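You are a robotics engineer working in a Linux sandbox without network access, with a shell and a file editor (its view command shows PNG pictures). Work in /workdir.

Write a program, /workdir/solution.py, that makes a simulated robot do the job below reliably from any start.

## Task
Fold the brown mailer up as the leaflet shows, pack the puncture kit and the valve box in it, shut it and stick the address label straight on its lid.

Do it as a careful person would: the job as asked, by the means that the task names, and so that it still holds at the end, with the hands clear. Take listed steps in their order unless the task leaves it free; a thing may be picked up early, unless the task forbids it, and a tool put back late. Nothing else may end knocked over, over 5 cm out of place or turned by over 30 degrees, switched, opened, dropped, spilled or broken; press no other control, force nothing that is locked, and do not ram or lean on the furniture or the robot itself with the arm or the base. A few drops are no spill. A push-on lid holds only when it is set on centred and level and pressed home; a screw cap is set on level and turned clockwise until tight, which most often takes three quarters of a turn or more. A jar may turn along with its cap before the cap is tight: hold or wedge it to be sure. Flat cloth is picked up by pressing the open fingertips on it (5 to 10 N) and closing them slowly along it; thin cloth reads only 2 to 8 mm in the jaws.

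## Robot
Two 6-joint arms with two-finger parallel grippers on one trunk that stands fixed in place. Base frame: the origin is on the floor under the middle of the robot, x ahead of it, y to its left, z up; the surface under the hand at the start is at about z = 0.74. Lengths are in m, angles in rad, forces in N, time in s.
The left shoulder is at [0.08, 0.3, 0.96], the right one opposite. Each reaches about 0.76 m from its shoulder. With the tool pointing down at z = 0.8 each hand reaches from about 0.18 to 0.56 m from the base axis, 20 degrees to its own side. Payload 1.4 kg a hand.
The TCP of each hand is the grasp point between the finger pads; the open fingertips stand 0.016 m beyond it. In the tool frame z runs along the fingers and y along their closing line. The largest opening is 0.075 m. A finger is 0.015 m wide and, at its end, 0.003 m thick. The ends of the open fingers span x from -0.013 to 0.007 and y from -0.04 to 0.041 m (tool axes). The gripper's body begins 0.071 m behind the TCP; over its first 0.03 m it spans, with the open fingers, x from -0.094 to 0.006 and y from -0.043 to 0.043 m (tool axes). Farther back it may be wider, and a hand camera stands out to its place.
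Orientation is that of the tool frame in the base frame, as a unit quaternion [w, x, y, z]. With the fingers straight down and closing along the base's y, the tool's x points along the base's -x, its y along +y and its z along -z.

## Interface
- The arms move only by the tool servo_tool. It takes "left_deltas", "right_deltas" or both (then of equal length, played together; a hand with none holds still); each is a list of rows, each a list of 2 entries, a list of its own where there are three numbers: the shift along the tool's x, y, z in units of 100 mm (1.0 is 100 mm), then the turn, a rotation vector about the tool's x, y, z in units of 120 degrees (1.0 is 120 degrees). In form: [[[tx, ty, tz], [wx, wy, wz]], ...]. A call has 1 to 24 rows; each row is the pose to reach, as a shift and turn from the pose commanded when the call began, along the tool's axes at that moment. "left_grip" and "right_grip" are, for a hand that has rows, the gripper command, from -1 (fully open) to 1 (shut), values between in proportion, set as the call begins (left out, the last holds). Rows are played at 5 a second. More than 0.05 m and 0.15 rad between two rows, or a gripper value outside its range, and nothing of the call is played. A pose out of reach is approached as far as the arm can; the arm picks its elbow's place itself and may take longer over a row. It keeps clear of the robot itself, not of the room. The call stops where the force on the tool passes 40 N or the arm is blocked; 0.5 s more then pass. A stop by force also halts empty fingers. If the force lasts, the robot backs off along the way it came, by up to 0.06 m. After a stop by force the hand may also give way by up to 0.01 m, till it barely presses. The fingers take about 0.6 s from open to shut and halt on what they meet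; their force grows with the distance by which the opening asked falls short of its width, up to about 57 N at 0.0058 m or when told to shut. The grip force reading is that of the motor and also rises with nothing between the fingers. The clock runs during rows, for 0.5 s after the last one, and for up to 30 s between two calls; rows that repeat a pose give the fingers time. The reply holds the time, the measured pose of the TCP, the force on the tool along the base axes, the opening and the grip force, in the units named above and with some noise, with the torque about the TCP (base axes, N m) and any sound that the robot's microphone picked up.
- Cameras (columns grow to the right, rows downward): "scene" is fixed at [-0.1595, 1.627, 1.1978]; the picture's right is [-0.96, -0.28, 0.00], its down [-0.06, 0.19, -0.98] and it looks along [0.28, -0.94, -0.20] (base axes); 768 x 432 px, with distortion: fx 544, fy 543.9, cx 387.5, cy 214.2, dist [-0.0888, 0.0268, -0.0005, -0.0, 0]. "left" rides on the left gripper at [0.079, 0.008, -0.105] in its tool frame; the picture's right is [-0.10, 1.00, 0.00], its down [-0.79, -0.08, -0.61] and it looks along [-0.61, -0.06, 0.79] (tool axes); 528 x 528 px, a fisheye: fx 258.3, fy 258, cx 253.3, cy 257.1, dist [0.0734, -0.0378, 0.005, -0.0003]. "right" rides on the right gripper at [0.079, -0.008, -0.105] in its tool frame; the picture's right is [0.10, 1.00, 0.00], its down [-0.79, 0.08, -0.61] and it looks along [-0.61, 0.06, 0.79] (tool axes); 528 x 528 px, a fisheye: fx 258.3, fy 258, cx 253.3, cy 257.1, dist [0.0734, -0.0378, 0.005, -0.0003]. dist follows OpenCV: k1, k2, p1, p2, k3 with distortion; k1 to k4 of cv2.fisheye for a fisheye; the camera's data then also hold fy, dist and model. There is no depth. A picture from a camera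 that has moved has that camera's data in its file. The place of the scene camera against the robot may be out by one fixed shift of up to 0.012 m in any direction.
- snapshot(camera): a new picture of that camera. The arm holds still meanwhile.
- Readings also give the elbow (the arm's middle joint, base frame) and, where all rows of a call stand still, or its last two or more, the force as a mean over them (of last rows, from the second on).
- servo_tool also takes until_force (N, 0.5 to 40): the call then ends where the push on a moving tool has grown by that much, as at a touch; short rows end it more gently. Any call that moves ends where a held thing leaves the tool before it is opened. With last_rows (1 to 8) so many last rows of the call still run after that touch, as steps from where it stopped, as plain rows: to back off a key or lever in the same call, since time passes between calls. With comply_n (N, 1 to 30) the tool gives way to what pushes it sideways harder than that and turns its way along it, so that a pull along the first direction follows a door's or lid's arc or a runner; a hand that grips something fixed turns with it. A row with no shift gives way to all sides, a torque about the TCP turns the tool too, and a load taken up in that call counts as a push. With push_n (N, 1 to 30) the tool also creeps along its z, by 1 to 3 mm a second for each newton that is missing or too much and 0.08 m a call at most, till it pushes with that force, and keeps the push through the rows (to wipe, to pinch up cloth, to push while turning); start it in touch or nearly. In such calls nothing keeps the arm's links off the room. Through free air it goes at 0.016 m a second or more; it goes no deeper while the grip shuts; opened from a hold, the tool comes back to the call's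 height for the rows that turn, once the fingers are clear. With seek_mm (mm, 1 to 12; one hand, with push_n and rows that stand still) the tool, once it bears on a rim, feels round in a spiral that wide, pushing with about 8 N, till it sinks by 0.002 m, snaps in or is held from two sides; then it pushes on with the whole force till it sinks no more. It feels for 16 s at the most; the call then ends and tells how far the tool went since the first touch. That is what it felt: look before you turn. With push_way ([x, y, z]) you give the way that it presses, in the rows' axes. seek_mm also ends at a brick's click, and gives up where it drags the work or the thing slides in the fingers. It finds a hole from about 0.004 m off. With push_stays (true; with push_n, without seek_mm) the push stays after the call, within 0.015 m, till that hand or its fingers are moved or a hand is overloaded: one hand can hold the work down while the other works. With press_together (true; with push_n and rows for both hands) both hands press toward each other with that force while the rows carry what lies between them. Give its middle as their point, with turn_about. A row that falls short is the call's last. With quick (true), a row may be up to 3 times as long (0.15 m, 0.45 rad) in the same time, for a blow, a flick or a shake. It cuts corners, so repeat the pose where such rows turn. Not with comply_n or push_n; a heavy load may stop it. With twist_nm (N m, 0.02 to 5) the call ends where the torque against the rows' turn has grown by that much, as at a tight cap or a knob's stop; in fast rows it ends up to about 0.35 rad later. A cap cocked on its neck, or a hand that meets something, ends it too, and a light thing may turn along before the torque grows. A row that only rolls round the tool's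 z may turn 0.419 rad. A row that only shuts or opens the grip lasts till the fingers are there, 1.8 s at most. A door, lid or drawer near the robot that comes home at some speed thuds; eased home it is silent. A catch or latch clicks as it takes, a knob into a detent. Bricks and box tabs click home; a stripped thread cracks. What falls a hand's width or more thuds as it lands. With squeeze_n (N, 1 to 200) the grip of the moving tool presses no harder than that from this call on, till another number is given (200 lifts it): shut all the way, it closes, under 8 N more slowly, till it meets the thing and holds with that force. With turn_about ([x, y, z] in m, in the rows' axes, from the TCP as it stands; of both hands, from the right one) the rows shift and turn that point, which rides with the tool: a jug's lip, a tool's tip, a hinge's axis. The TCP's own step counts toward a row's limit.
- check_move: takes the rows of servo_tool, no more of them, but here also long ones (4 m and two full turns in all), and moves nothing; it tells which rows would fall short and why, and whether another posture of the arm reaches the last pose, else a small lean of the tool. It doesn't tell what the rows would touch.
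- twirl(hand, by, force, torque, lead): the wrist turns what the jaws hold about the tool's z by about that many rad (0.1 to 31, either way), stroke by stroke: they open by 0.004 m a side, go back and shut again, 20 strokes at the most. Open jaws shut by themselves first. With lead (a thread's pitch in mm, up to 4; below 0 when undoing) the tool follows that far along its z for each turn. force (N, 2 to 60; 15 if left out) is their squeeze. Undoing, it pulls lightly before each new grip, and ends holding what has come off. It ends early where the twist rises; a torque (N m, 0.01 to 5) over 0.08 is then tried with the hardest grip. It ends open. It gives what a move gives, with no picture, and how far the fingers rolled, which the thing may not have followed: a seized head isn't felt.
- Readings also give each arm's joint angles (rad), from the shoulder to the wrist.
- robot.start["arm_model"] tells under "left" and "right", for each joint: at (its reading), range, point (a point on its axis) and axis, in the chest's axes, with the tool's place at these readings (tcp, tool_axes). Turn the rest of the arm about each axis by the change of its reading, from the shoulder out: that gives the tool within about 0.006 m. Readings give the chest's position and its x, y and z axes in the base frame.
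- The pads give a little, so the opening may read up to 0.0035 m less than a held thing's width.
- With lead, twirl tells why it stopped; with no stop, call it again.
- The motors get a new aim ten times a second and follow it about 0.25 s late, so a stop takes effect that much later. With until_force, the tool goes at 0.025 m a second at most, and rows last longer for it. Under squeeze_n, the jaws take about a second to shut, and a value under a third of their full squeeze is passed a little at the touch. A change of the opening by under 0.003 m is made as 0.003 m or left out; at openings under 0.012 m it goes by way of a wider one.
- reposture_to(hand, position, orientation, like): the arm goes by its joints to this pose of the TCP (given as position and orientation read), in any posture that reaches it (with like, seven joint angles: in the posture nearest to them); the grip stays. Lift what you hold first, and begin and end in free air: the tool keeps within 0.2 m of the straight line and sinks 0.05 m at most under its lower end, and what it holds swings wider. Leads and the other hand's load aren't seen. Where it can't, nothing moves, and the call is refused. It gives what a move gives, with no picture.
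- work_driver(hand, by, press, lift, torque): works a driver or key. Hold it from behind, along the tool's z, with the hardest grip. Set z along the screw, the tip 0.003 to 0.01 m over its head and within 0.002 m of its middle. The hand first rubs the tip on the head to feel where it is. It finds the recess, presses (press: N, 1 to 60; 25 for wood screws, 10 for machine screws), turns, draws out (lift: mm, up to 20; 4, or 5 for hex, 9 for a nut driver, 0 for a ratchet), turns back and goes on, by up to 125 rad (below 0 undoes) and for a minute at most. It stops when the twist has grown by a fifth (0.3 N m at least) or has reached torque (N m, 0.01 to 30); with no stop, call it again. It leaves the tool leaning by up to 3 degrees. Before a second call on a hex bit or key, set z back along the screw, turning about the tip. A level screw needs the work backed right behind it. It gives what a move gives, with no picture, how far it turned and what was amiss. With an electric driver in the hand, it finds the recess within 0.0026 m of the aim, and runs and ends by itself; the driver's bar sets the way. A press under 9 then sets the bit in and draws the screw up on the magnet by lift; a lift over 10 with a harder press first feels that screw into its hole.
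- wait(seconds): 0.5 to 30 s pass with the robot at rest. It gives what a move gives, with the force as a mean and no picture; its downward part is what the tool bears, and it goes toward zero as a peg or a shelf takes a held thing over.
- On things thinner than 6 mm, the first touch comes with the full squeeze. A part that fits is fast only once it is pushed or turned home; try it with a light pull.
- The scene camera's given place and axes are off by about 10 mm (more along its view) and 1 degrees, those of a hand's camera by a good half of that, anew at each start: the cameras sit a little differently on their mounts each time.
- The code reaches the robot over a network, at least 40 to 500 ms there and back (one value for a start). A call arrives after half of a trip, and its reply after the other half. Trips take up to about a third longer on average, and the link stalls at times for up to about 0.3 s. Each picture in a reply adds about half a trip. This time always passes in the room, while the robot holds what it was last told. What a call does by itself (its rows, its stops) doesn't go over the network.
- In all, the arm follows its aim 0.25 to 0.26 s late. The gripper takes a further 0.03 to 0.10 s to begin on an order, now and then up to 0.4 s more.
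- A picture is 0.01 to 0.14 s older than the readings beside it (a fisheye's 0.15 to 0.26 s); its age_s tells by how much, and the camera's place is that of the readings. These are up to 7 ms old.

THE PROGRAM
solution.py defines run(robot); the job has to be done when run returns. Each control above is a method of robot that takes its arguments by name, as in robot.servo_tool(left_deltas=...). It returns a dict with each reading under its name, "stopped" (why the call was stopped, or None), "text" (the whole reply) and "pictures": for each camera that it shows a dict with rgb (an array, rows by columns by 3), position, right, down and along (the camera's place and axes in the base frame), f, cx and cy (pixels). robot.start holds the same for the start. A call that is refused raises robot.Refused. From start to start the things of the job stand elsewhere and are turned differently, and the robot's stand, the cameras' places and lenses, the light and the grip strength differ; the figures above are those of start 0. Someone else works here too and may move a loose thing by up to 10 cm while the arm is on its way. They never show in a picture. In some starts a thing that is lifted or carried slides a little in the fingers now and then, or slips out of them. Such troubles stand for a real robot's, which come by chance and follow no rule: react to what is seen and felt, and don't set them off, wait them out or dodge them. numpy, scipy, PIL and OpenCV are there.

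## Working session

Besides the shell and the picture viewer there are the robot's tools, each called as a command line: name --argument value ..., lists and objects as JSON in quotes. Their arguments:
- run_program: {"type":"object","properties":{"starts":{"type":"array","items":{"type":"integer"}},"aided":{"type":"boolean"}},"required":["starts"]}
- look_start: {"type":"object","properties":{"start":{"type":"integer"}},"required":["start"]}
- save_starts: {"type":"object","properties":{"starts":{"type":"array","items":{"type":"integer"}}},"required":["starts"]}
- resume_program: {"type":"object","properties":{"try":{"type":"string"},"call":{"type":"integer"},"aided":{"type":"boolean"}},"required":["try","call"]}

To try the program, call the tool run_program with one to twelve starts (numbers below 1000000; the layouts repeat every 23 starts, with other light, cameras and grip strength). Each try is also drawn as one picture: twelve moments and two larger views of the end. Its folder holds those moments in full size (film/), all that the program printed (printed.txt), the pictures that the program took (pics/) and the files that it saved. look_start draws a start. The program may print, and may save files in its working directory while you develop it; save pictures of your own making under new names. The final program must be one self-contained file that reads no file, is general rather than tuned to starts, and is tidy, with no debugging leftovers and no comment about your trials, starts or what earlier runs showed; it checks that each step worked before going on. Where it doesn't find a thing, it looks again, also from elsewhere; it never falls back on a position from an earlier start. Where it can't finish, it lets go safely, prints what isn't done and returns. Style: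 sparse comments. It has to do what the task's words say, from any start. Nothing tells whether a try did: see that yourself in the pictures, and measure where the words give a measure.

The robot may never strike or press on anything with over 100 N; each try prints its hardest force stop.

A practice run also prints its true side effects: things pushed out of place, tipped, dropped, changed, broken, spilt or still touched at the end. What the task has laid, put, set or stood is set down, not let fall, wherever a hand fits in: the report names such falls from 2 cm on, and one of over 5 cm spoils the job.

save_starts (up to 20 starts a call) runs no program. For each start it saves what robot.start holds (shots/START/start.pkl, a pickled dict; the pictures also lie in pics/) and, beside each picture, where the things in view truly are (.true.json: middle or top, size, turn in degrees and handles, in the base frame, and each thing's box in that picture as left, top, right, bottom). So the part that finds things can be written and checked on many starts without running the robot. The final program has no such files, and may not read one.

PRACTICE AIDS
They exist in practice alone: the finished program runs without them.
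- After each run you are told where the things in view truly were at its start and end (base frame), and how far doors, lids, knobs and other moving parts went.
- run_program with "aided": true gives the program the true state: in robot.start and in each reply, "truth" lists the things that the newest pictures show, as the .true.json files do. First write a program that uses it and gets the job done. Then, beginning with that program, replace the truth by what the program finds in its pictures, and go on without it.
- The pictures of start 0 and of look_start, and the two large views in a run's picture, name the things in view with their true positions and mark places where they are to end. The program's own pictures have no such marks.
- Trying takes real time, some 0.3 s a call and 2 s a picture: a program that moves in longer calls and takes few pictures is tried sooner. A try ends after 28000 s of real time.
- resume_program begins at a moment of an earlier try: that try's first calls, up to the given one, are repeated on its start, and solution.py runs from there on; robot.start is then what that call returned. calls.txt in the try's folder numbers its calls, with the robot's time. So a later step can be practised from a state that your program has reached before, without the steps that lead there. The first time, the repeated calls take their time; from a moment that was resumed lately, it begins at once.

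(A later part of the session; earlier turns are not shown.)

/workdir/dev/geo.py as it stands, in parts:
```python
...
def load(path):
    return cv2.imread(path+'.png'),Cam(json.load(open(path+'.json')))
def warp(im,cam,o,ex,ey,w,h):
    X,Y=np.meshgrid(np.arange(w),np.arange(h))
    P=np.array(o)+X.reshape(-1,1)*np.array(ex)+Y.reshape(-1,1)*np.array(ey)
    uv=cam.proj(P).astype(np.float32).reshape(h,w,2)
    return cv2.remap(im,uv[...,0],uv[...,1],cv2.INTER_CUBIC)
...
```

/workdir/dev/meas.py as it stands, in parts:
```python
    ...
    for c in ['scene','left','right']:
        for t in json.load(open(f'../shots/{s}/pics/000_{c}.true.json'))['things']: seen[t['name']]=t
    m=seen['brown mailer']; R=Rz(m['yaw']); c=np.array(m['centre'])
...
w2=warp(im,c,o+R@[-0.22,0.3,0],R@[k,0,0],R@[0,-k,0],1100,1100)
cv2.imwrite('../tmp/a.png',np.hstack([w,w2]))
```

View /workdir/runs/003_start0/film.png

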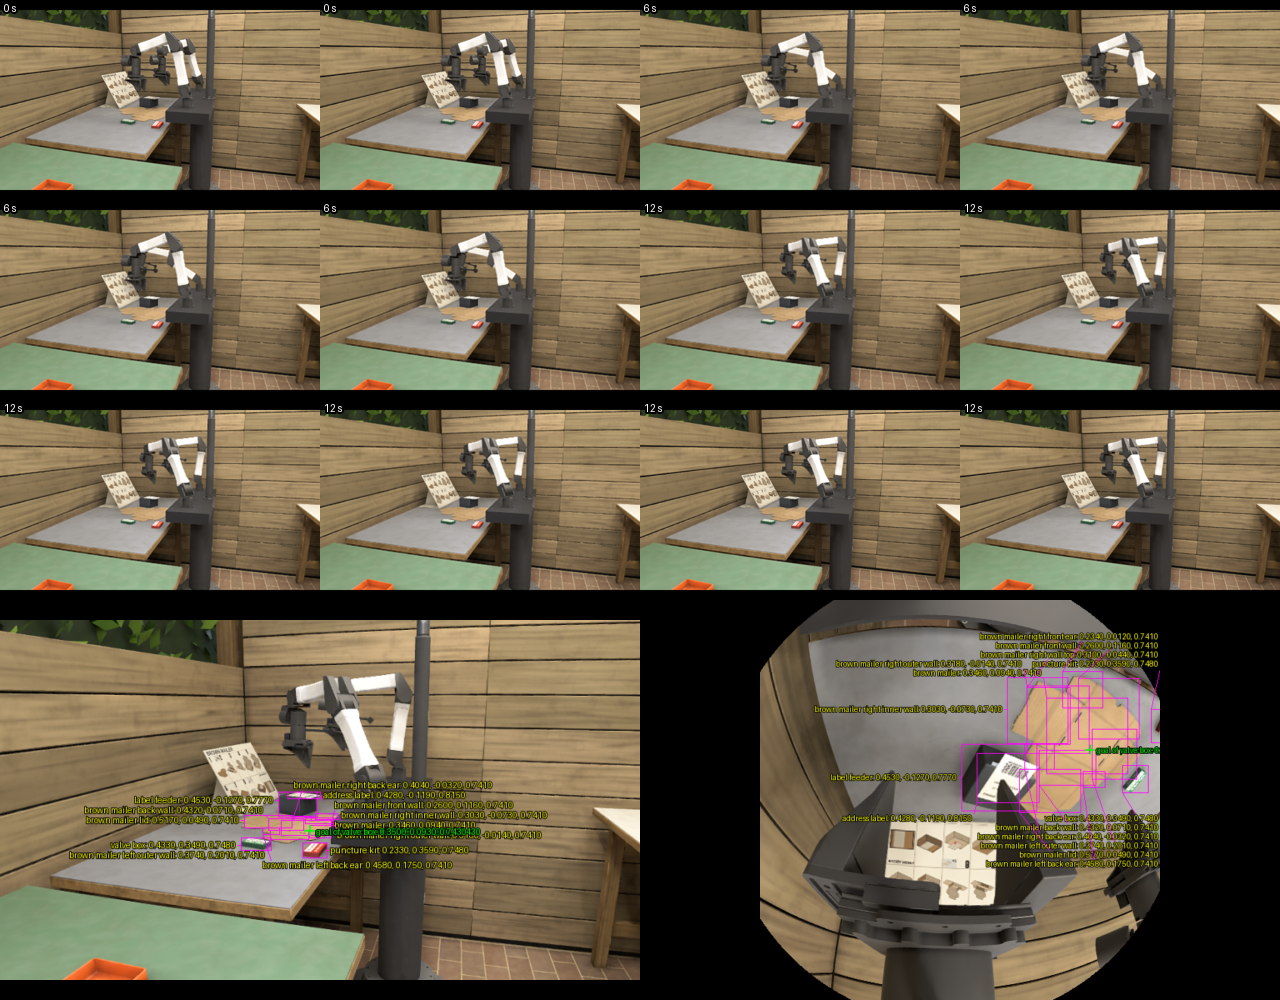

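```bash
cd /workdir/dev; cat > base0.py <<'EOF'
import numpy as np, cv2, json, pickle
from scipy.spatial.transform import Rotation as Rot
np.set_printoptions(precision=4,suppress=True,linewidth=200)
def q2R(q): return Rot.from_quat([q[1],q[2],q[3],q[0]]).as_matrix()
DOWN=np.diag([-1.,1,-1])
def Rz(a): return Rot.from_euler('z',a,degrees=True).as_matrix()
def Ry(a): return Rot.from_euler('y',a,degrees=True).as_matrix()
def Rx(a): return Rot.from_euler('x',a,degrees=True).as_matrix()
def rv(R): return Rot.from_matrix(R).as_rotvec()
def ex(w): return Rot.from_rotvec(w).as_matrix()
LOG=open('log.txt','w')
def log(*a): print(*a,file=LOG,flush=True)
REC=[]
TIP=np.array([0,0,0.016])
def fk(m,q):
    R=np.eye(3); t=np.zeros(3)
    for i in range(7):
        Ri=ex(np.array(m['axis'][i])*(q[i]-m['at'][i])); P=np.array(m['point'][i])
        t=t+R@(P-Ri@P); R=R@Ri
    return R@np.array(m['tcp'])+t+[0,0,0.96],R@np.array(m['tool_axes']).T
class Bot:
    def __init__(s,robot):
        s.robot=robot; s.truth={}; s.n=0
        s.model=robot.start.get('arm_model')
        s.take(robot.start)
        s.cmd={h:s.pose(h) for h in ('left','right')}
    def take(s,r):
        s.r=r
        for t in r.get('truth') or []: s.truth[t['name']]=t
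        return r
    def pose(s,h):
        return np.array(s.r[h+'_position']),q2R(s.r[h+'_orientation'])
    def tip(s,h):
        p,R=s.pose(h); return p+R@TIP
    def play(s,paths,grips={},step=0.03,turn=0.12,hold=0,**kw):
        "paths: hand -> list of (tip, R)"
        hs=list(paths); cur={h:(s.cmd[h][0]+s.cmd[h][1]@TIP,s.cmd[h][1]) for h in hs}; rows={h:[] for h in hs}
        for k in range(len(paths[hs[0]])):
            n=1
            for h in hs:
                p,R=paths[h][k]; n=max(n,np.linalg.norm(p-cur[h][0])/step,np.linalg.norm(rv(cur[h][1].T@R))/turn)
            n=int(np.ceil(n-1e-6))
            for h in hs:
                p,R=paths[h][k]; p=np.array(p,float); p0,R0=cur[h]; w=rv(R0.T@R)
                for i in range(1,n+1):
                    Ri=R0@ex(w*i/n); rows[h].append((p0+(p-p0)*i/n-Ri@TIP,Ri))
                cur[h]=(p,R)
        for h in hs: rows[h]+=[rows[h][-1]]*hold
        for a in range(0,len(rows[hs[0]]),24):
            args=dict(kw)
            for h in hs:
                p0,R0=s.cmd[h]
                args[h+'_deltas']=[[list(R0.T@(p-p0)/0.1),list(rv(R0.T@R)/np.radians(120))] for p,R in rows[h][a:a+24]]
                s.cmd[h]=rows[h][a:a+24][-1]
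                if h in grips: args[h+'_grip']=grips[h]
            r=s.take(s.robot.servo_tool(**args)); s.n+=1
            for h in hs:
                p,R=s.pose(h)
                log(s.n,h,'tip',s.tip(h),'err mm',np.round((p-s.cmd[h][0])*1e3,1),'deg',np.round(np.degrees(rv(R@s.cmd[h][1].T)),1),'F',r[h+'_force'],'gap',r[h+'_finger_gap'])
            extra=[l for l in r['text'].split('\n') if not l.startswith(('time_s','left_','right_','chest','left joints','right joints'))]
            if extra or r['stopped']: log('   !!',r['stopped'],extra)
            if r['stopped'] or 'out of reach' in r['text']:
                for h in hs: s.cmd[h]=s.pose(h)
                break
        return r
    def go(s,h,p,R=None,grip=None,**kw):
        if R is None: R=s.cmd[h][1]
        return s.play({h:[(np.array(p,float),R)]},{} if grip is None else {h:grip},**kw)
    def ctip(s,h): return s.cmd[h][0]+s.cmd[h][1]@TIP
    def by(s,h,d,**kw): return s.go(h,s.ctip(h)+d,**kw)
    def snap(s,c):
        r=s.take(s.robot.snapshot(camera=c)); s.n+=1
        REC.append((c,r,{h:s.cmd[h] for h in s.cmd}))
        log(s.n,'snap',c,{t['name'][13:]:t['now'] for t in r.get('truth') or [] if abs(t.get('now',0))>0.5},[(t['centre'],t['yaw'],t['tilt']) for t in r.get('truth') or [] if t['name']=='brown mailer'])
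        return r
    def M(s,x,y,z=0):
        t=s.truth['brown mailer']; return np.array([t['centre'][0],t['centre'][1],0.74])+Rz(t['yaw'])@np.array([x,y,z])*1e-3
def run(robot):
    b=Bot(robot)
    try: main(b)
    finally: pickle.dump((robot.start,REC),open('rec.pkl','wb'))
EOF
cat > e1.py <<'EOF'
def main(b):
    yaw=b.truth['brown mailer']['yaw']+90
    b.play({'left':[(np.array([0.3,0.3,0.9]),DOWN)],'right':[(b.M(40,0,100),Rz(yaw)@DOWN)]},{'left':1,'right':1})
    b.snap('right')
    b.go('right',b.M(40,0,20))
    b.snap('right')
    for z in (10,6,3,0,-3,-6,-9,-12,-15):
        b.go('right',b.M(40,0,z))
    b.snap('right')
    b.go('right',b.M(40,0,20))
    b.go('right',b.M(40,0,-20),until_force=4)
    b.by('right',[0,0,0.02])
    b.go('right',b.M(40,0,-8),step=0.005)
    # left hand at the left flap's edge
    R=Rz(yaw)@Rx(-35)@DOWN
    b.go('left',b.M(-220,0,40),R)
    b.snap('left')
    for z in (10,5,0,-3,-6):
        b.go('left',b.M(-220,0,z))
    b.snap('left')
    for x in (-210,-205,-200,-195,-190):
        b.go('left',b.M(x,0,-4))
    b.snap('left')
    for x,z in ((-190,2),(-190,8),(-188,16),(-184,24)):
        b.go('left',b.M(x,0,z))
        b.snap('left')
    b.snap('scene')
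EOF
cat base0.py e1.py > ../solution.py
cat > show.py <<'EOF'
import sys,glob,cv2,numpy as np,os
def last(): return sorted(glob.glob('/workdir/runs/*'),key=lambda d:int(os.path.basename(d).split('_')[0]))[-1]
if __name__=='__main__':
    # show.py [run] [first] [last] [cols] [size]
    a=sys.argv[1:]+[None]*5
    d=last() if a[0] in (None,'-') else glob.glob(f'/workdir/runs/{int(a[0]):03d}_*')[0]
    fs=[f for f in sorted(glob.glob(d+'/pics/*.png')) if not os.path.basename(f).startswith('000')]
    fs=fs[int(a[1] or 0):int(a[2]) if a[2] not in (None,'-') else None]; cols=int(a[3] or 4); S=int(a[4] or 440)
    ims=[]
    for f in fs:
        im=cv2.imread(f)
        if 'scene' in f:
            im=im[:,120:552]
        else: im=im[::-1,::-1]
        im=cv2.resize(im,(S,S),interpolation=cv2.INTER_AREA); cv2.putText(im,os.path.basename(f)[:-4],(3,16),0,0.55,(0,255,255),1); ims.append(im)
    while len(ims)%cols: ims.append(ims[0]*0)
    cv2.imwrite('/workdir/tmp/a.png',np.vstack([np.hstack(ims[i:i+cols]) for i in range(0,len(ims),cols)]))
    print(d,len(fs))
EOF
```

```text
(no output)
```

run_program --starts '[1]' --aided true

```text
start 1: the program ran to its end; ended at 42 s after 41 calls; force stops 0; side effects: spares box is still touched; picture: runs/005_start1/film.png
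truly, at the start (base frame, m): brown mailer middle [0.332, -0.006, 0.741], turned -65.0 degrees; puncture kit middle [0.219, 0.388, 0.748], turned 50.0 degrees; brown mailer inside top [0.336, -0.005, 0.743], turned -65.0 degrees; valve box middle [0.376, 0.34, 0.748], turned 1.0 degrees; address label middle [0.356, -0.282, 0.815], turned -78.0 degrees; brown mailer right front ear middle [0.299, -0.141, 0.741], turned to -0.0 degrees (shut 90.0, open 0.0); brown mailer right outer wall middle [0.38, -0.107, 0.741], turned to 0.0 degrees (shut 90.0, open 0.0); brown mailer right wall top middle [0.393, -0.135, 0.741], turned to 0.0 degrees (shut 90.0, open 0.0); brown mailer front wall middle [0.252, -0.044, 0.741], turned to 0.0 degrees (shut 90.0, open 0.0); brown mailer right inner wall middle [0.406, -0.162, 0.741], turned to 0.0 degrees (shut 90.0, open 0.0); brown mailer right back ear middle [0.458, -0.066, 0.741], turned to 0.0 degrees (shut 90.0, open 0.0); label feeder middle [0.381, -0.276, 0.777], turned -78.0 degrees; brown mailer back wall middle [0.413, 0.032, 0.741], turned to -0.0 degrees (shut 90.0, open 0.0); brown mailer left front ear middle [0.207, 0.053, 0.741], turned to -0.0 degrees (shut 90.0, open 0.0); brown mailer left outer wall middle [0.285, 0.094, 0.741], turned to 0.0 degrees (shut 90.0, open 0.0); brown mailer left inner wall middle [0.259, 0.149, 0.741], turned to 0.0 degrees (shut 90.0, open 0.0)
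truly, at the end (base frame, m): brown mailer middle [0.332, -0.007, 0.741], turned -65.0 degrees; puncture kit middle [0.219, 0.388, 0.748], turned 50.0 degrees; brown mailer inside top [0.336, -0.005, 0.743], turned -65.0 degrees; valve box middle [0.376, 0.34, 0.748], turned 1.0 degrees; address label middle [0.356, -0.282, 0.815], turned -78.0 degrees; brown mailer right outer wall middle [0.38, -0.107, 0.741], turned to 0.0 degrees (shut 90.0, open 0.0); brown mailer left inner wall middle [0.259, 0.149, 0.741], turned to 0.0 degrees (shut 90.0, open 0.0); brown mailer right wall top middle [0.393, -0.135, 0.741], turned to -0.0 degrees (shut 90.0, open 0.0); brown mailer left wall top middle [0.272, 0.122, 0.741], turned to 0.0 degrees (shut 90.0, open 0.0); brown mailer back wall middle [0.413, 0.032, 0.741], turned to 0.0 degrees (shut 90.0, open 0.0); brown mailer right back ear middle [0.458, -0.066, 0.742], turned to 0.0 degrees (shut 90.0, open 0.0); brown mailer front wall middle [0.252, -0.044, 0.741], turned to 0.0 degrees (shut 90.0, open 0.0); brown mailer right front ear middle [0.299, -0.141, 0.741], turned to 0.0 degrees (shut 90.0, open 0.0); brown mailer left outer wall middle [0.285, 0.094, 0.741], turned to -0.0 degrees (shut 90.0, open 0.0); brown mailer right inner wall middle [0.406, -0.162, 0.741], turned to -0.0 degrees (shut 90.0, open 0.0); brown mailer left back ear middle [0.366, 0.128, 0.742], turned to 0.0 degrees (shut 90.0, open 0.0)
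truly, parts that move: brown mailer right front ear turns from 90 (shut) to 0 (open) degrees: -0 at the start, -0 to -0 on the way, 0 at the end; brown mailer right outer wall turns from 90 (shut) to 0 (open) degrees: 0 at the start, 0 to 0 on the way, 0 at the end; brown mailer right wall top turns from 90 (shut) to 0 (open) degrees: 0 at the start, 0 to 0 on the way, -0 at the end; brown mailer front wall turns from 90 (shut) to 0 (open) degrees: 0 at the start, 0 to 0 on the way, 0 at the end; brown mailer right inner wall turns from 90 (shut) to 0 (open) degrees: 0 at the start, 0 to 0 on the way, -0 at the end; brown mailer right back ear turns from 90 (shut) to 0 (open) degrees: 0 at the start, 0 to 0 on the way, 0 at the end; brown mailer back wall turns from 90 (shut) to 0 (open) degrees: -0 at the start, -0 to -0 on the way, 0 at the end; brown mailer left front ear turns from 90 (shut) to 0 (open) degrees: -0 at the start, -0 to -0 on the way, 0 at the end
```

```bash
cd /workdir/dev; python3 show.py; d=$(ls -d ../runs/* | tail -1); ls $d; cat $d/log.txt
```

```text
/workdir/runs/005_start1 11
calls.txt
film
film.png
log.txt
pics
printed.txt
rec.pkl
solution.py
1 left tip [0.301  0.2983 0.9014] err mm [ 1.1 -1.8  1.4] deg [0.3 0.2 0.2] F [2.6, -1.0, 0.3] gap 0.0
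1 right tip [ 0.346  -0.045   0.8414] err mm [-2.8 -2.7  1.4] deg [ 0.1  0.4 -0.8] F [-4.3, -4.1, -0.2] gap 0.0
2 snap right {} [([0.332, -0.006, 0.741], -65.0, 0)]
3 right tip [ 0.3513 -0.04    0.7664] err mm [2.3 2.1 6.4] deg [ 0.7 -0.3 -0.5] F [-0.3, -0.4, 1.1] gap 0.0
4 snap right {} [([0.332, -0.006, 0.741], -65.0, 0)]
5 right tip [ 0.351  -0.0405  0.7559] err mm [2.  1.6 5.9] deg [ 0.8 -0.4 -0.5] F [1.3, 0.8, 1.4] gap 0.0
6 right tip [ 0.3505 -0.0404  0.7517] err mm [1.5 1.7 5.7] deg [ 0.6 -0.2 -0.4] F [-0.2, -1.2, 0.7] gap 0.0
7 right tip [ 0.3507 -0.0399  0.7479] err mm [1.7 2.2 4.9] deg [ 0.6 -0.2 -0.4] F [0.1, -0.5, 0.8] gap 0.0
8 right tip [ 0.3505 -0.0398  0.7453] err mm [1.6 2.3 5.3] deg [ 0.6 -0.1 -0.4] F [-0.5, 0.1, 0.3] gap 0.0
9 right tip [ 0.3511 -0.0395  0.744 ] err mm [2.1 2.6 7. ] deg [ 0.6 -0.2 -0.4] F [0.3, -0.3, 3.4] gap 0.0
10 right tip [ 0.3512 -0.0395  0.7437] err mm [2.2 2.6 9.7] deg [ 0.6 -0.2 -0.4] F [-0.3, -0.1, 3.4] gap 0.0
11 right tip [ 0.3511 -0.0394  0.7435] err mm [ 2.1  2.7 12.5] deg [ 0.6 -0.2 -0.4] F [-0.5, -0.4, 3.8] gap 0.0
12 right tip [ 0.3511 -0.0396  0.743 ] err mm [ 2.1  2.5 15. ] deg [ 0.6 -0.2 -0.4] F [-1.5, -0.9, 5.9] gap 0.0
13 right tip [ 0.3516 -0.0402  0.7427] err mm [ 2.6  1.9 17.7] deg [ 0.6 -0.2 -0.5] F [-0.3, 0.7, 7.6] gap 0.0
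14 snap right {} [([0.332, -0.006, 0.741], -65.0, 0)]
15 right tip [ 0.3439 -0.0471  0.7511] err mm [-4.6 -4.6 -8.9] deg [-0.8  1.5 -0.5] F [1.1, 0.7, -1.6] gap 0.0
16 right tip [ 0.3528 -0.0395  0.7442] err mm [ 3.8  3.5 24.2] deg [ 0.9 -0.5 -0.4] F [1.1, 0.5, 1.7] gap 0.0
   !! stopped in row 2 (right hand): the force on the tool changed by as much as was asked; the commanded pose now lies on the row's line, as far along as the tool got ["stopped in row 2 (right hand): the force on the tool changed by as much as was asked; the commanded pose now lies on the row's line, as far along as the tool got"]
17 right tip [ 0.3484 -0.0442  0.7552] err mm [-4.1 -4.4 -9. ] deg [-0.9  1.1 -0.1] F [-1.3, -0.7, -2.5] gap 0.0
18 right tip [ 0.3529 -0.0392  0.7433] err mm [ 3.8  3.9 11.3] deg [ 0.5 -0.7 -0. ] F [1.5, 0.9, 5.7] gap 0.0
19 left tip [0.2434 0.194  0.7807] err mm [4.3 1.3 0.9] deg [ 1.2 -0.2  0.4] F [0.2, 1.6, 1.8] gap 0.0
20 snap left {} [([0.332, -0.007, 0.741], -65.0, 0)]
21 left tip [0.2422 0.1932 0.7707] err mm [ 3.1  0.5 20.9] deg [ 1.2 -0.1  0.5] F [0.5, 0.2, 2.0] gap 0.0
   !! None ["left hand out of reach, approached as far as the arm can: row 1 (row 1: the arm would meet the robot's body; short by 0.02 m and 0.0 rad)"]
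22 left tip [0.2421 0.1932 0.7707] err mm [ 3.   0.8 25.7] deg [0. 0. 0.] F [0.0, 0.3, 0.8] gap 0.0
   !! None ["left hand out of reach, approached as far as the arm can: row 1 (row 1: the arm would meet the robot's body; short by 0.026 m and 0.0 rad)"]
23 left tip [0.2421 0.1931 0.7707] err mm [ 3.   0.7 30.7] deg [0. 0. 0.] F [0.4, 0.5, 1.7] gap 0.0
   !! None ["left hand out of reach, approached as far as the arm can: row 1 (row 1: the arm would meet the robot's body; short by 0.015 m and 0.0 rad)"]
24 left tip [0.242  0.1931 0.7707] err mm [ 2.9  0.7 33.7] deg [0. 0. 0.] F [0.7, 0.7, 1.6] gap 0.0
   !! None ["left hand out of reach, approached as far as the arm can: row 1 (row 1: the arm would meet the robot's body; short by 0.017 m and 0.0 rad)"]
25 left tip [0.242  0.1931 0.7707] err mm [ 2.9  0.7 36.7] deg [0. 0. 0.] F [-0.4, -0.3, 1.8] gap 0.0
   !! None ["left hand out of reach, approached as far as the arm can: row 1 (row 1: the arm would meet the robot's body; short by 0.019 m and 0.0 rad)"]
26 snap left {} [([0.332, -0.007, 0.741], -65.0, 0)]
27 left tip [0.2419 0.1931 0.7707] err mm [-1.4  9.8 34.7] deg [0. 0. 0.] F [0.4, 0.1, 1.8] gap 0.0
   !! None ["left hand out of reach, approached as far as the arm can: row 1 (row 1: the arm would meet the robot's body; short by 0.018 m and 0.0 rad)"]
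28 left tip [0.2419 0.1931 0.7706] err mm [-3.5 14.3 34.6] deg [0. 0. 0.] F [-0.3, 0.2, 1.9] gap 0.0
   !! None ["left hand out of reach, approached as far as the arm can: row 1 (row 1: the arm would meet the robot's body; short by 0.019 m and 0.0 rad)"]
29 left tip [0.2418 0.193  0.7706] err mm [-5.7 18.7 34.6] deg [0. 0. 0.] F [0.3, 0.7, 1.8] gap 0.0
   !! None ["left hand out of reach, approached as far as the arm can: row 1 (row 1: the arm would meet the robot's body; short by 0.021 m and 0.0 rad)"]
30 left tip [0.2417 0.193  0.7706] err mm [-7.8 23.3 34.6] deg [-0.   0.1 -0. ] F [0.2, 0.0, 1.4] gap 0.0
   !! None ["left hand out of reach, approached as far as the arm can: row 1 (row 1: the arm would meet the robot's body; short by 0.022 m and 0.0 rad)"]
31 left tip [0.2416 0.193  0.7706] err mm [-10.1  27.8  34.6] deg [0. 0. 0.] F [-0.4, 0.5, 1.2] gap 0.0
   !! None ["left hand out of reach, approached as far as the arm can: row 1 (row 1: the arm would meet the robot's body; short by 0.022 m and 0.0 rad)"]
32 snap left {} [([0.332, -0.007, 0.741], -65.0, 0)]
33 left tip [0.2411 0.1931 0.7708] err mm [-10.6  27.9  28.8] deg [-0.   0.1 -0.1] F [0.3, 0.4, 1.8] gap 0.0
   !! None ["left hand out of reach, approached as far as the arm can: row 1 (row 1: the arm would meet the robot's body; short by 0.02 m and 0.0 rad)"]
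34 snap left {} [([0.332, -0.007, 0.741], -65.0, 0)]
35 left tip [0.2411 0.1929 0.7697] err mm [-10.6  27.7  21.7] deg [-0.   0.   0.1] F [-0.7, 0.5, 1.0] gap 0.0
   !! None ["left hand out of reach, approached as far as the arm can: row 1 (row 1: the arm would meet the robot's body; short by 0.017 m and 0.0 rad)"]
36 snap left {} [([0.332, -0.007, 0.741], -65.0, 0)]
37 left tip [0.241  0.1929 0.7697] err mm [-11.5  29.5  13.7] deg [0. 0. 0.] F [0.7, 0.5, 0.8] gap 0.0
   !! None ["left hand out of reach, approached as far as the arm can: row 1 (row 1: the arm would meet the robot's body; short by 0.017 m and 0.0 rad)"]
38 snap left {} [([0.332, -0.007, 0.741], -65.0, 0)]
39 left tip [0.2409 0.1928 0.7697] err mm [-13.3  33.    5.7] deg [0. 0. 0.] F [-0.3, 0.5, 0.9] gap 0.0
   !! None ["left hand out of reach, approached as far as the arm can: row 1 (row 1: the arm would meet the robot's body; short by 0.018 m and 0.0 rad)"]
40 snap left {} [([0.332, -0.007, 0.741], -65.0, 0)]
41 snap scene {} [([0.332, -0.007, 0.741], -65.0, 0)]
```

View /workdir/tmp/a.png

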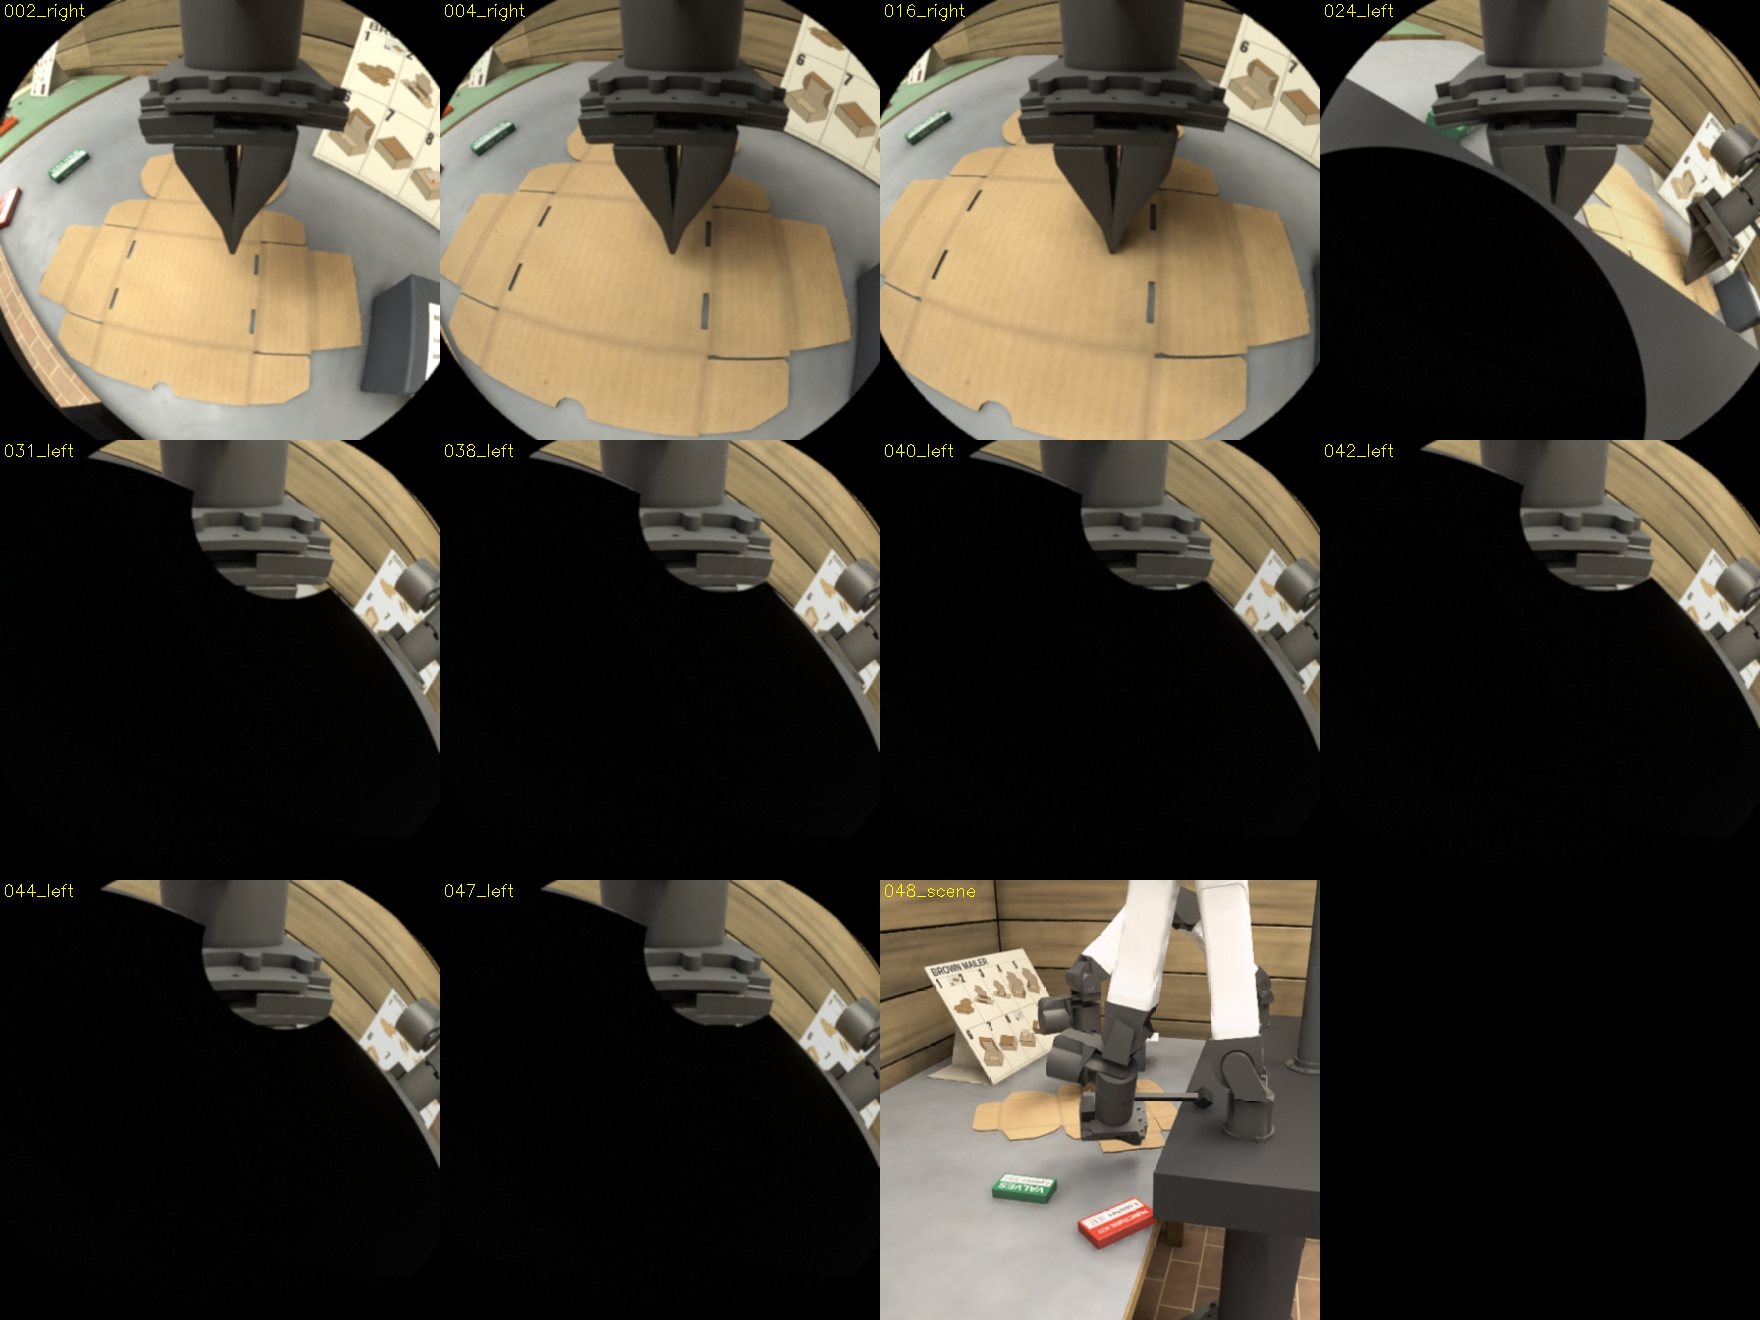

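```bash
cd /workdir/dev; cat > lay.py <<'EOF'
from geo import *
ims=[]
for s in range(20):
    seen={}
    for c in ['scene','left','right']:
        for t in json.load(open(f'../shots/{s}/pics/000_{c}.true.json'))['things']: seen[t['name']]=t
    k=0.003; W,H=400,320
    out=None
    for c in ('right','left'):
        im,cam=load(f'../shots/{s}/pics/000_{c}')
        im[300:]=0
        w=warp(im,cam,[0.96,0.6,0.74],[0,-k,0],[-k,0,0],W,H)
        out=w if out is None else np.where((np.arange(W)[None,:,None]<110)&(w.max(2,keepdims=True)>20),w,out)
    def px(p): return (int((0.6-p[1])/k),int((0.96-p[0])/k))
    for x in (0.1,0.2,0.3,0.4,0.5,0.6): cv2.line(out,px((x,0.6)),px((x,-0.6)),(255,255,0),1) if x in (0.2,) else cv2.line(out,px((x,0.6)),px((x,0.56)),(255,255,0),1)
    for y in (0.3,-0.3): cv2.circle(out,px((0.06,y)),4,(0,0,255),-1); cv2.circle(out,px((0.06,y)),int(0.47/k),(0,0,255),1)
    l=seen['address label']; R=Rz(l['yaw']); c=np.array(l['centre'])+R@[0,0.026,0]
    cv2.polylines(out,[np.array([px(c+R@[a*.06,b*.059,0]) for a,b in ((1,1),(1,-1),(-1,-1),(-1,1))])],True,(0,255,0),1)
    cv2.putText(out,str(s),(5,20),0,0.7,(0,255,255),2); ims.append(out)
cv2.imwrite('../tmp/a.png',np.vstack([np.hstack(ims[i:i+5]) for i in range(0,20,5)]))
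_,a=load('../shots/1/pics/000_scene')
for uv in ([(1441-935)/1.151,(826-497)/1.151],[(1687-935)/1.151,(857-497)/1.151],[(1441-935)/1.151,(872-497)/1.151]):
    pass
EOF
python3 lay.py
python3 - <<'EOF'
import sys; sys.path.insert(0,'/workdir/dev')
from geo import *
out=[]
for s in (3,11,19):
    im,c=load(f'/workdir/shots/{s}/pics/000_scene')
    w=warp(im,c,[0.3,0.55,0.86],[0,-0.002,0],[-0.002,0,0],550,250)
    for x in (0.2,0.1,0): cv2.line(w,(0,int((0.3-x)/.002)),(550,int((0.3-x)/.002)),(255,255,0),1)
    out.append(w)
o2=[]
for s in (1,6,13):
    im,c=load(f'/workdir/shots/{s}/pics/000_scene')
    w=warp(im,c,[0.35,0.45,0.95],[-0.001,0,0],[0,0,-0.001],550,250)
    for x in (0.2,0.1,0): cv2.line(w,(int((0.35-x)/.001),0),(int((0.35-x)/.001),250),(255,255,0),1)
    for z in (0.9,0.8): cv2.line(w,(0,int((0.95-z)/.001)),(550,int((0.95-z)/.001)),(255,255,0),1)
    o2.append(w)
cv2.imwrite('/workdir/tmp/b.png',np.vstack([np.hstack(out),np.hstack(o2)]))
EOF
```

```text
(no output)
```

View /workdir/tmp/a.png

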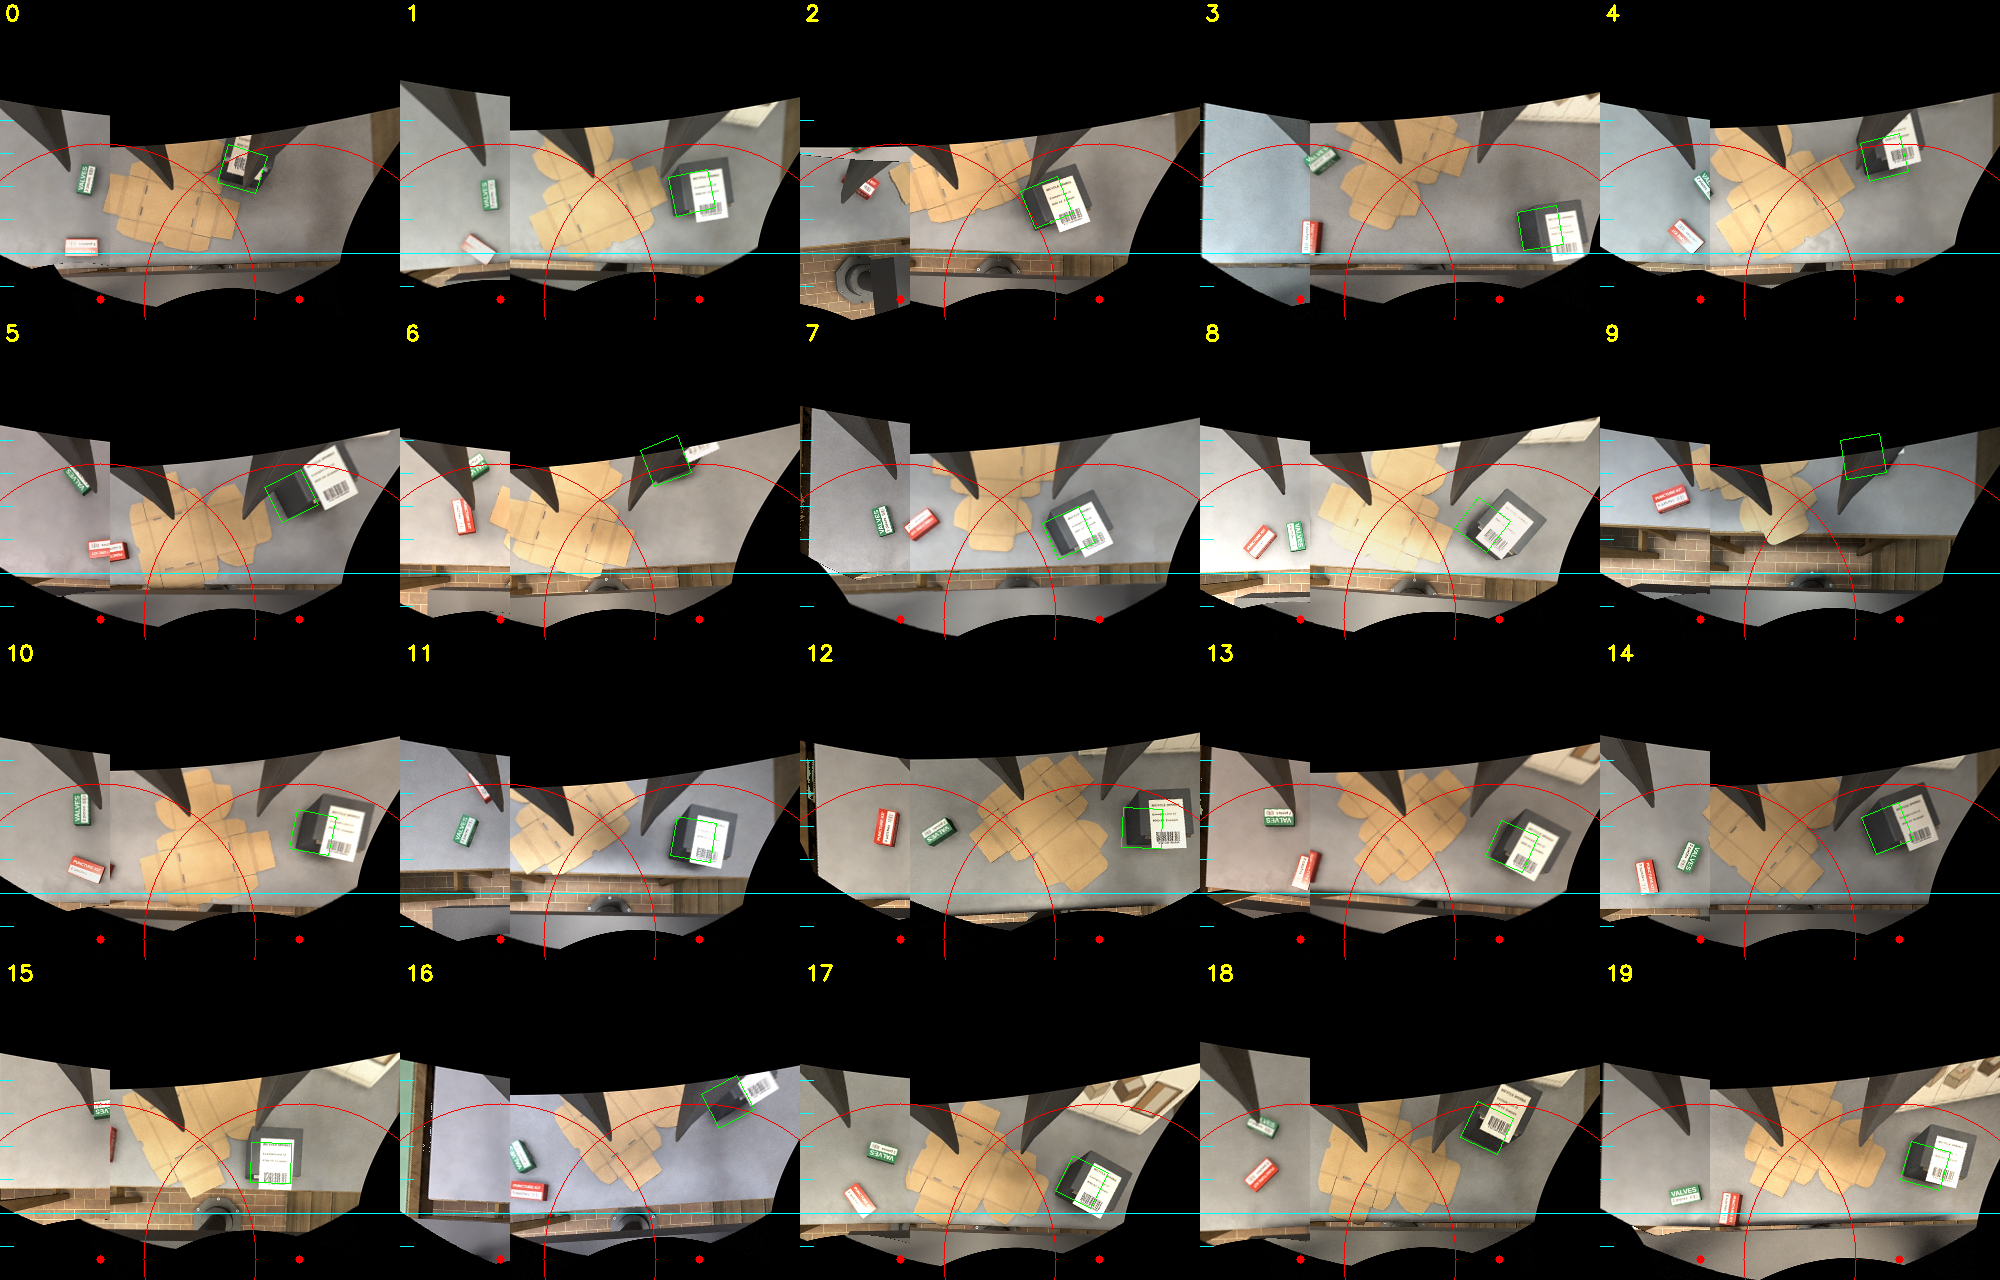

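View /workdir/tmp/b.png

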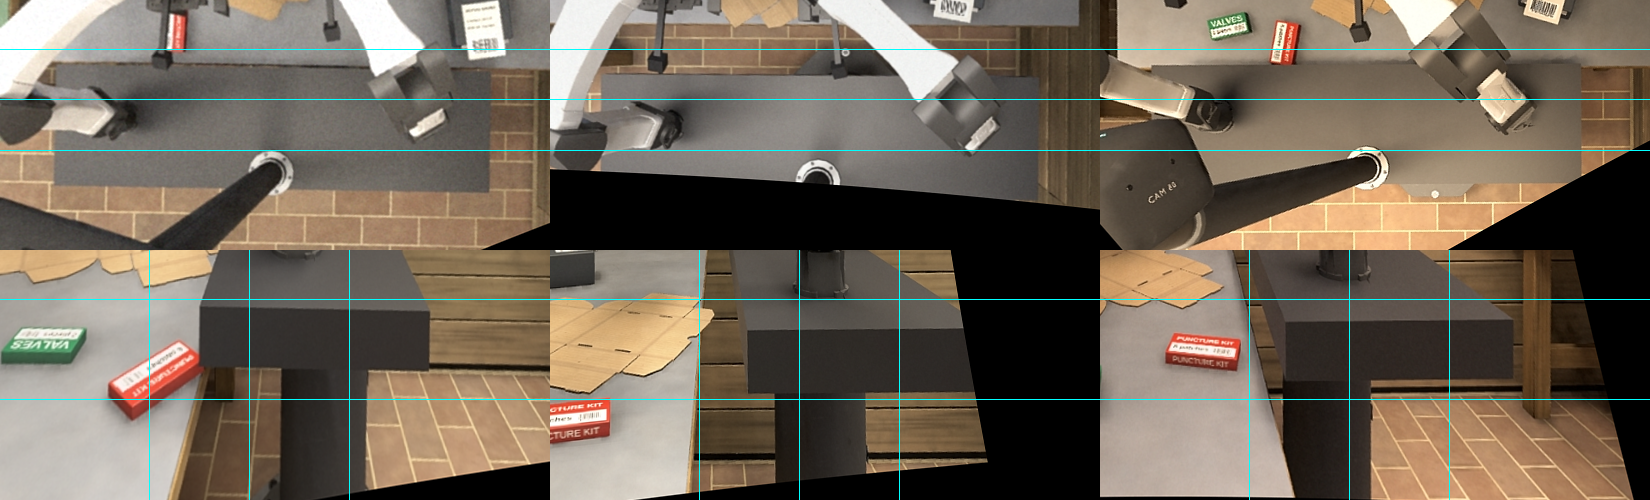

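```bash
cd /workdir/dev; cat > fitarm.py <<'EOF'
from geo import *
from scipy.optimize import least_squares
def ry(a): return Rot.from_euler('y',a).as_matrix()
def rz(a): return Rot.from_euler('z',a).as_matrix()
def rx(a): return Rot.from_euler('x',a).as_matrix()
def fk(s,q,k):
    q1,q2,_,q4,q5,q6,q7=q
    Z=rz(-s*q1); e=np.array([0,0,1.])
    A=Z@ry(q2+q4+q5); R=A@rx(-s*(q6-np.pi/2))@rz(-s*q7)
    p=np.array([0.06,s*0.3,0])+Z@[k[0],0,0]+Z@ry(q2)@e*k[1]+Z@ry(q2+q4-k[3])@e*k[2]+A@[k[7],0,k[4]]+R@[k[5],k[8],k[6]]
    return p,R
D=[]
for i in range(20):
    m=pickle.load(open(f'../shots/{i}/start.pkl','rb'))['arm_model']
    for h,s in (('left',1),('right',-1)): D.append((s,m[h]['at'],np.array(m[h]['tcp']),np.array(m[h]['tool_axes']).T,np.array(m[h]['point'])))
st,rec=pickle.load(open('../runs/005_start1/rec.pkl','rb'))
def res(k): return np.concatenate([fk(s,q,k)[0]-p for s,q,p,R,_ in D]+[fk(s,r[h+'_joint angles'],k)[0]+[0,0,.96]-r[h+'_position'] for _,r,_ in rec[:4] for h,s in (('left',1),('right',-1))]+[(k-k0)*1e-2])
k0=np.array([0.02,0.264,0.25224,0.24017,0.0739,0.044,0.1666,0,0])
print(np.abs(res(k0)).max())
r=least_squares(res,k0); print(r.x,np.abs(r.fun).max())
print(max(np.abs(fk(s,q,r.x)[1]-R).max() for s,q,p,R,_ in D))
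print(res(k0)[120:144].reshape(-1,3))
EOF
python3 fitarm.py
```

```text
Traceback (most recent call last):
  File "/workdir/dev/fitarm.py", line 19, in <module>
    print(np.abs(res(k0)).max())
                 ~~~^^^^
  File "/workdir/dev/fitarm.py", line 17, in res
    def res(k): return np.concatenate([fk(s,q,k)[0]-p for s,q,p,R,_ in D]+[fk(s,r[h+'_joint angles'],k)[0]+[0,0,.96]-r[h+'_position'] for _,r,_ in rec[:4] for h,s in (('left',1),('right',-1))]+[(k-k0)*1e-2])
                                                                                ~^^^^^^^^^^^^^^^^^^^
KeyError: 'left_joint angles'
```

```bash
cd /workdir/dev; python3 -c "
import pickle
st,rec=pickle.load(open('../runs/005_start1/rec.pkl','rb'))
r=rec[0][1]; print([k for k in r]); print(r['text']); print(r['time_s'] if 'time_s' in r else None)
"; sed -i 's/rec\[:4\]/rec[:0]/' fitarm.py; python3 fitarm.py
```

```text
['stopped', 'text', 'taken', 'truth', 'pictures']
taken
None
0.000266484550938903
[ 2.11153173e-02  2.63955383e-01  2.52200610e-01  2.40352095e-01
  7.32339094e-02  4.40145802e-02  1.67062589e-01  1.05785424e-03
 -5.60799577e-07] 7.462888580628269e-05
0.0002051133419207977
[[0. 0. 0.]
 [0. 0. 0.]
 [0. 0. 0.]]
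```

```bash
cd /workdir/dev; python3 - <<'EOF'
s=open('base0.py').read()
a=s.index('def fk(m,q):'); b=s.index('class Bot:')
s=s[:a]+'''SIDE={'left':1,'right':-1}
LO=np.array([-2.58,-1.535,0.035,-1.535,0.035,-2.059]); HI=np.array([3.02,2.059,3.054,1.535,3.106,2.059])
def ry(a): c,s=np.cos(a),np.sin(a); return np.array([[c,0,s],[0,1,0],[-s,0,c]])
def rz(a): c,s=np.cos(a),np.sin(a); return np.array([[c,-s,0],[s,c,0],[0,0,1]])
def rx(a): c,s=np.cos(a),np.sin(a); return np.array([[1,0,0],[0,c,-s],[0,s,c]])
L1,L2,BEND,L3,HAND=0.264,0.25224,0.24017,0.0739,np.array([0.044,0,0.1666])
def fk(h,q):
    s=SIDE[h]; Z=rz(-s*q[0]); a,b,c=q[1],q[1]+q[2]-BEND,q[1]+q[2]+q[3]
    R=Z@ry(c)@rx(-s*(q[4]-np.pi/2))@rz(-s*q[5])
    w=[0.02+L1*np.sin(a)+L2*np.sin(b)+L3*np.sin(c),0,L1*np.cos(a)+L2*np.cos(b)+L3*np.cos(c)]
    return np.array([0.06,0.3*s,0.96])+Z@w+R@HAND,R
def ik(h,p,R):
    s=SIDE[h]; w=p-R@HAND-[0.06,0.3*s,0.96]; az=np.arctan2(w[1],w[0]); B=rz(-az)@R
    c=np.arctan2(B[0,2],B[2,2])%(2*np.pi); C=ry(-c)@B
    q5=np.pi/2-s*np.arctan2(-C[1,2],C[2,2]); q6=-s*np.arctan2(-C[0,1],C[0,0])
    r,z=np.hypot(w[0],w[1])-0.02-L3*np.sin(c),w[2]-L3*np.cos(c)
    k=(r*r+z*z-L1*L1-L2*L2)/(2*L1*L2)
    if abs(k)>1: return None
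    e=np.arccos(k); q2=np.arctan2(r,z)-np.arctan2(L2*np.sin(e),L1+L2*np.cos(e))
    return np.array([-s*az,q2,e+BEND,c-q2-e-BEND,q5,q6])
def margin(h,tip,R):
    q=ik(h,tip-R@TIP,R)
    return -1 if q is None else min((q-LO).min(),(HI-q).min())
'''+s[b:]
s=s.replace("        s.r=r\n","        if 'time_s' in r: s.r=r\n")
s=s.replace("REC.append((c,r,{h:s.cmd[h] for h in s.cmd}))","REC.append((c,r,dict(s.cmd),s.r))")
s=s.replace("r=s.take(s.robot.servo_tool(**args)); s.n+=1","r=s.take(s.robot.servo_tool(**args)); s.n+=1; REC.append((None,r,dict(s.cmd),r))")
s=s.replace("    def tip(s,h):","    def q(s,h): return np.array(s.r[h+'_joint angles'])[[0,1,3,4,5,6]]\n    def tip(s,h):")
open('base0.py','w').write(s)
EOF
cat > e2.py <<'EOF'
def main(b):
    rng=np.random.default_rng(int(b.M(0,0)[0]*1e4))
    park={'left':np.array([0.3,0.42,0.95]),'right':np.array([0.3,-0.42,0.98])}
    b.play({h:[(park[h],DOWN)] for h in park},{'left':1,'right':1})
    for h in ('right','left'):
        b.go(h,b.M(0,0,150),DOWN)
        n=0
        while n<16:
            p=b.M(rng.uniform(-90,90),rng.uniform(-60,100),rng.uniform(40,160))
            R=Ry(rng.uniform(-40,10))@Rx(SIDE[h]*rng.uniform(-35,15))@Rz(rng.uniform(-80,80))@DOWN
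            if margin(h,p,R)<0.1 or (p+R@[0.079,0,-0.12])[0]<0.21 or (p+R@[-0.094,0,-0.1])[2]<0.84 or p[0]<0.27: continue
            b.go(h,p,R,grip=1 if n%4 else -1); b.snap(h); n+=1
            for k in range(2): b.by(h,rng.normal(size=3)*0.01)
        for k in range(2):
            p=b.M(0,0,40); R=Ry(-10-20*k)@Rx(-SIDE[h]*10*(1+k))@DOWN
            b.go(h,p,R,grip=1); b.snap(h)
            b.by(h,[0,0,-0.05]); b.snap(h)
            b.by(h,[0,0,-0.02]); b.snap(h)
            b.by(h,[0,0,0.1])
        b.by(h,[0,0,0.1]); b.go(h,park[h],DOWN)
EOF
cat base0.py e2.py > ../solution.py
```

```text
(no output)
```

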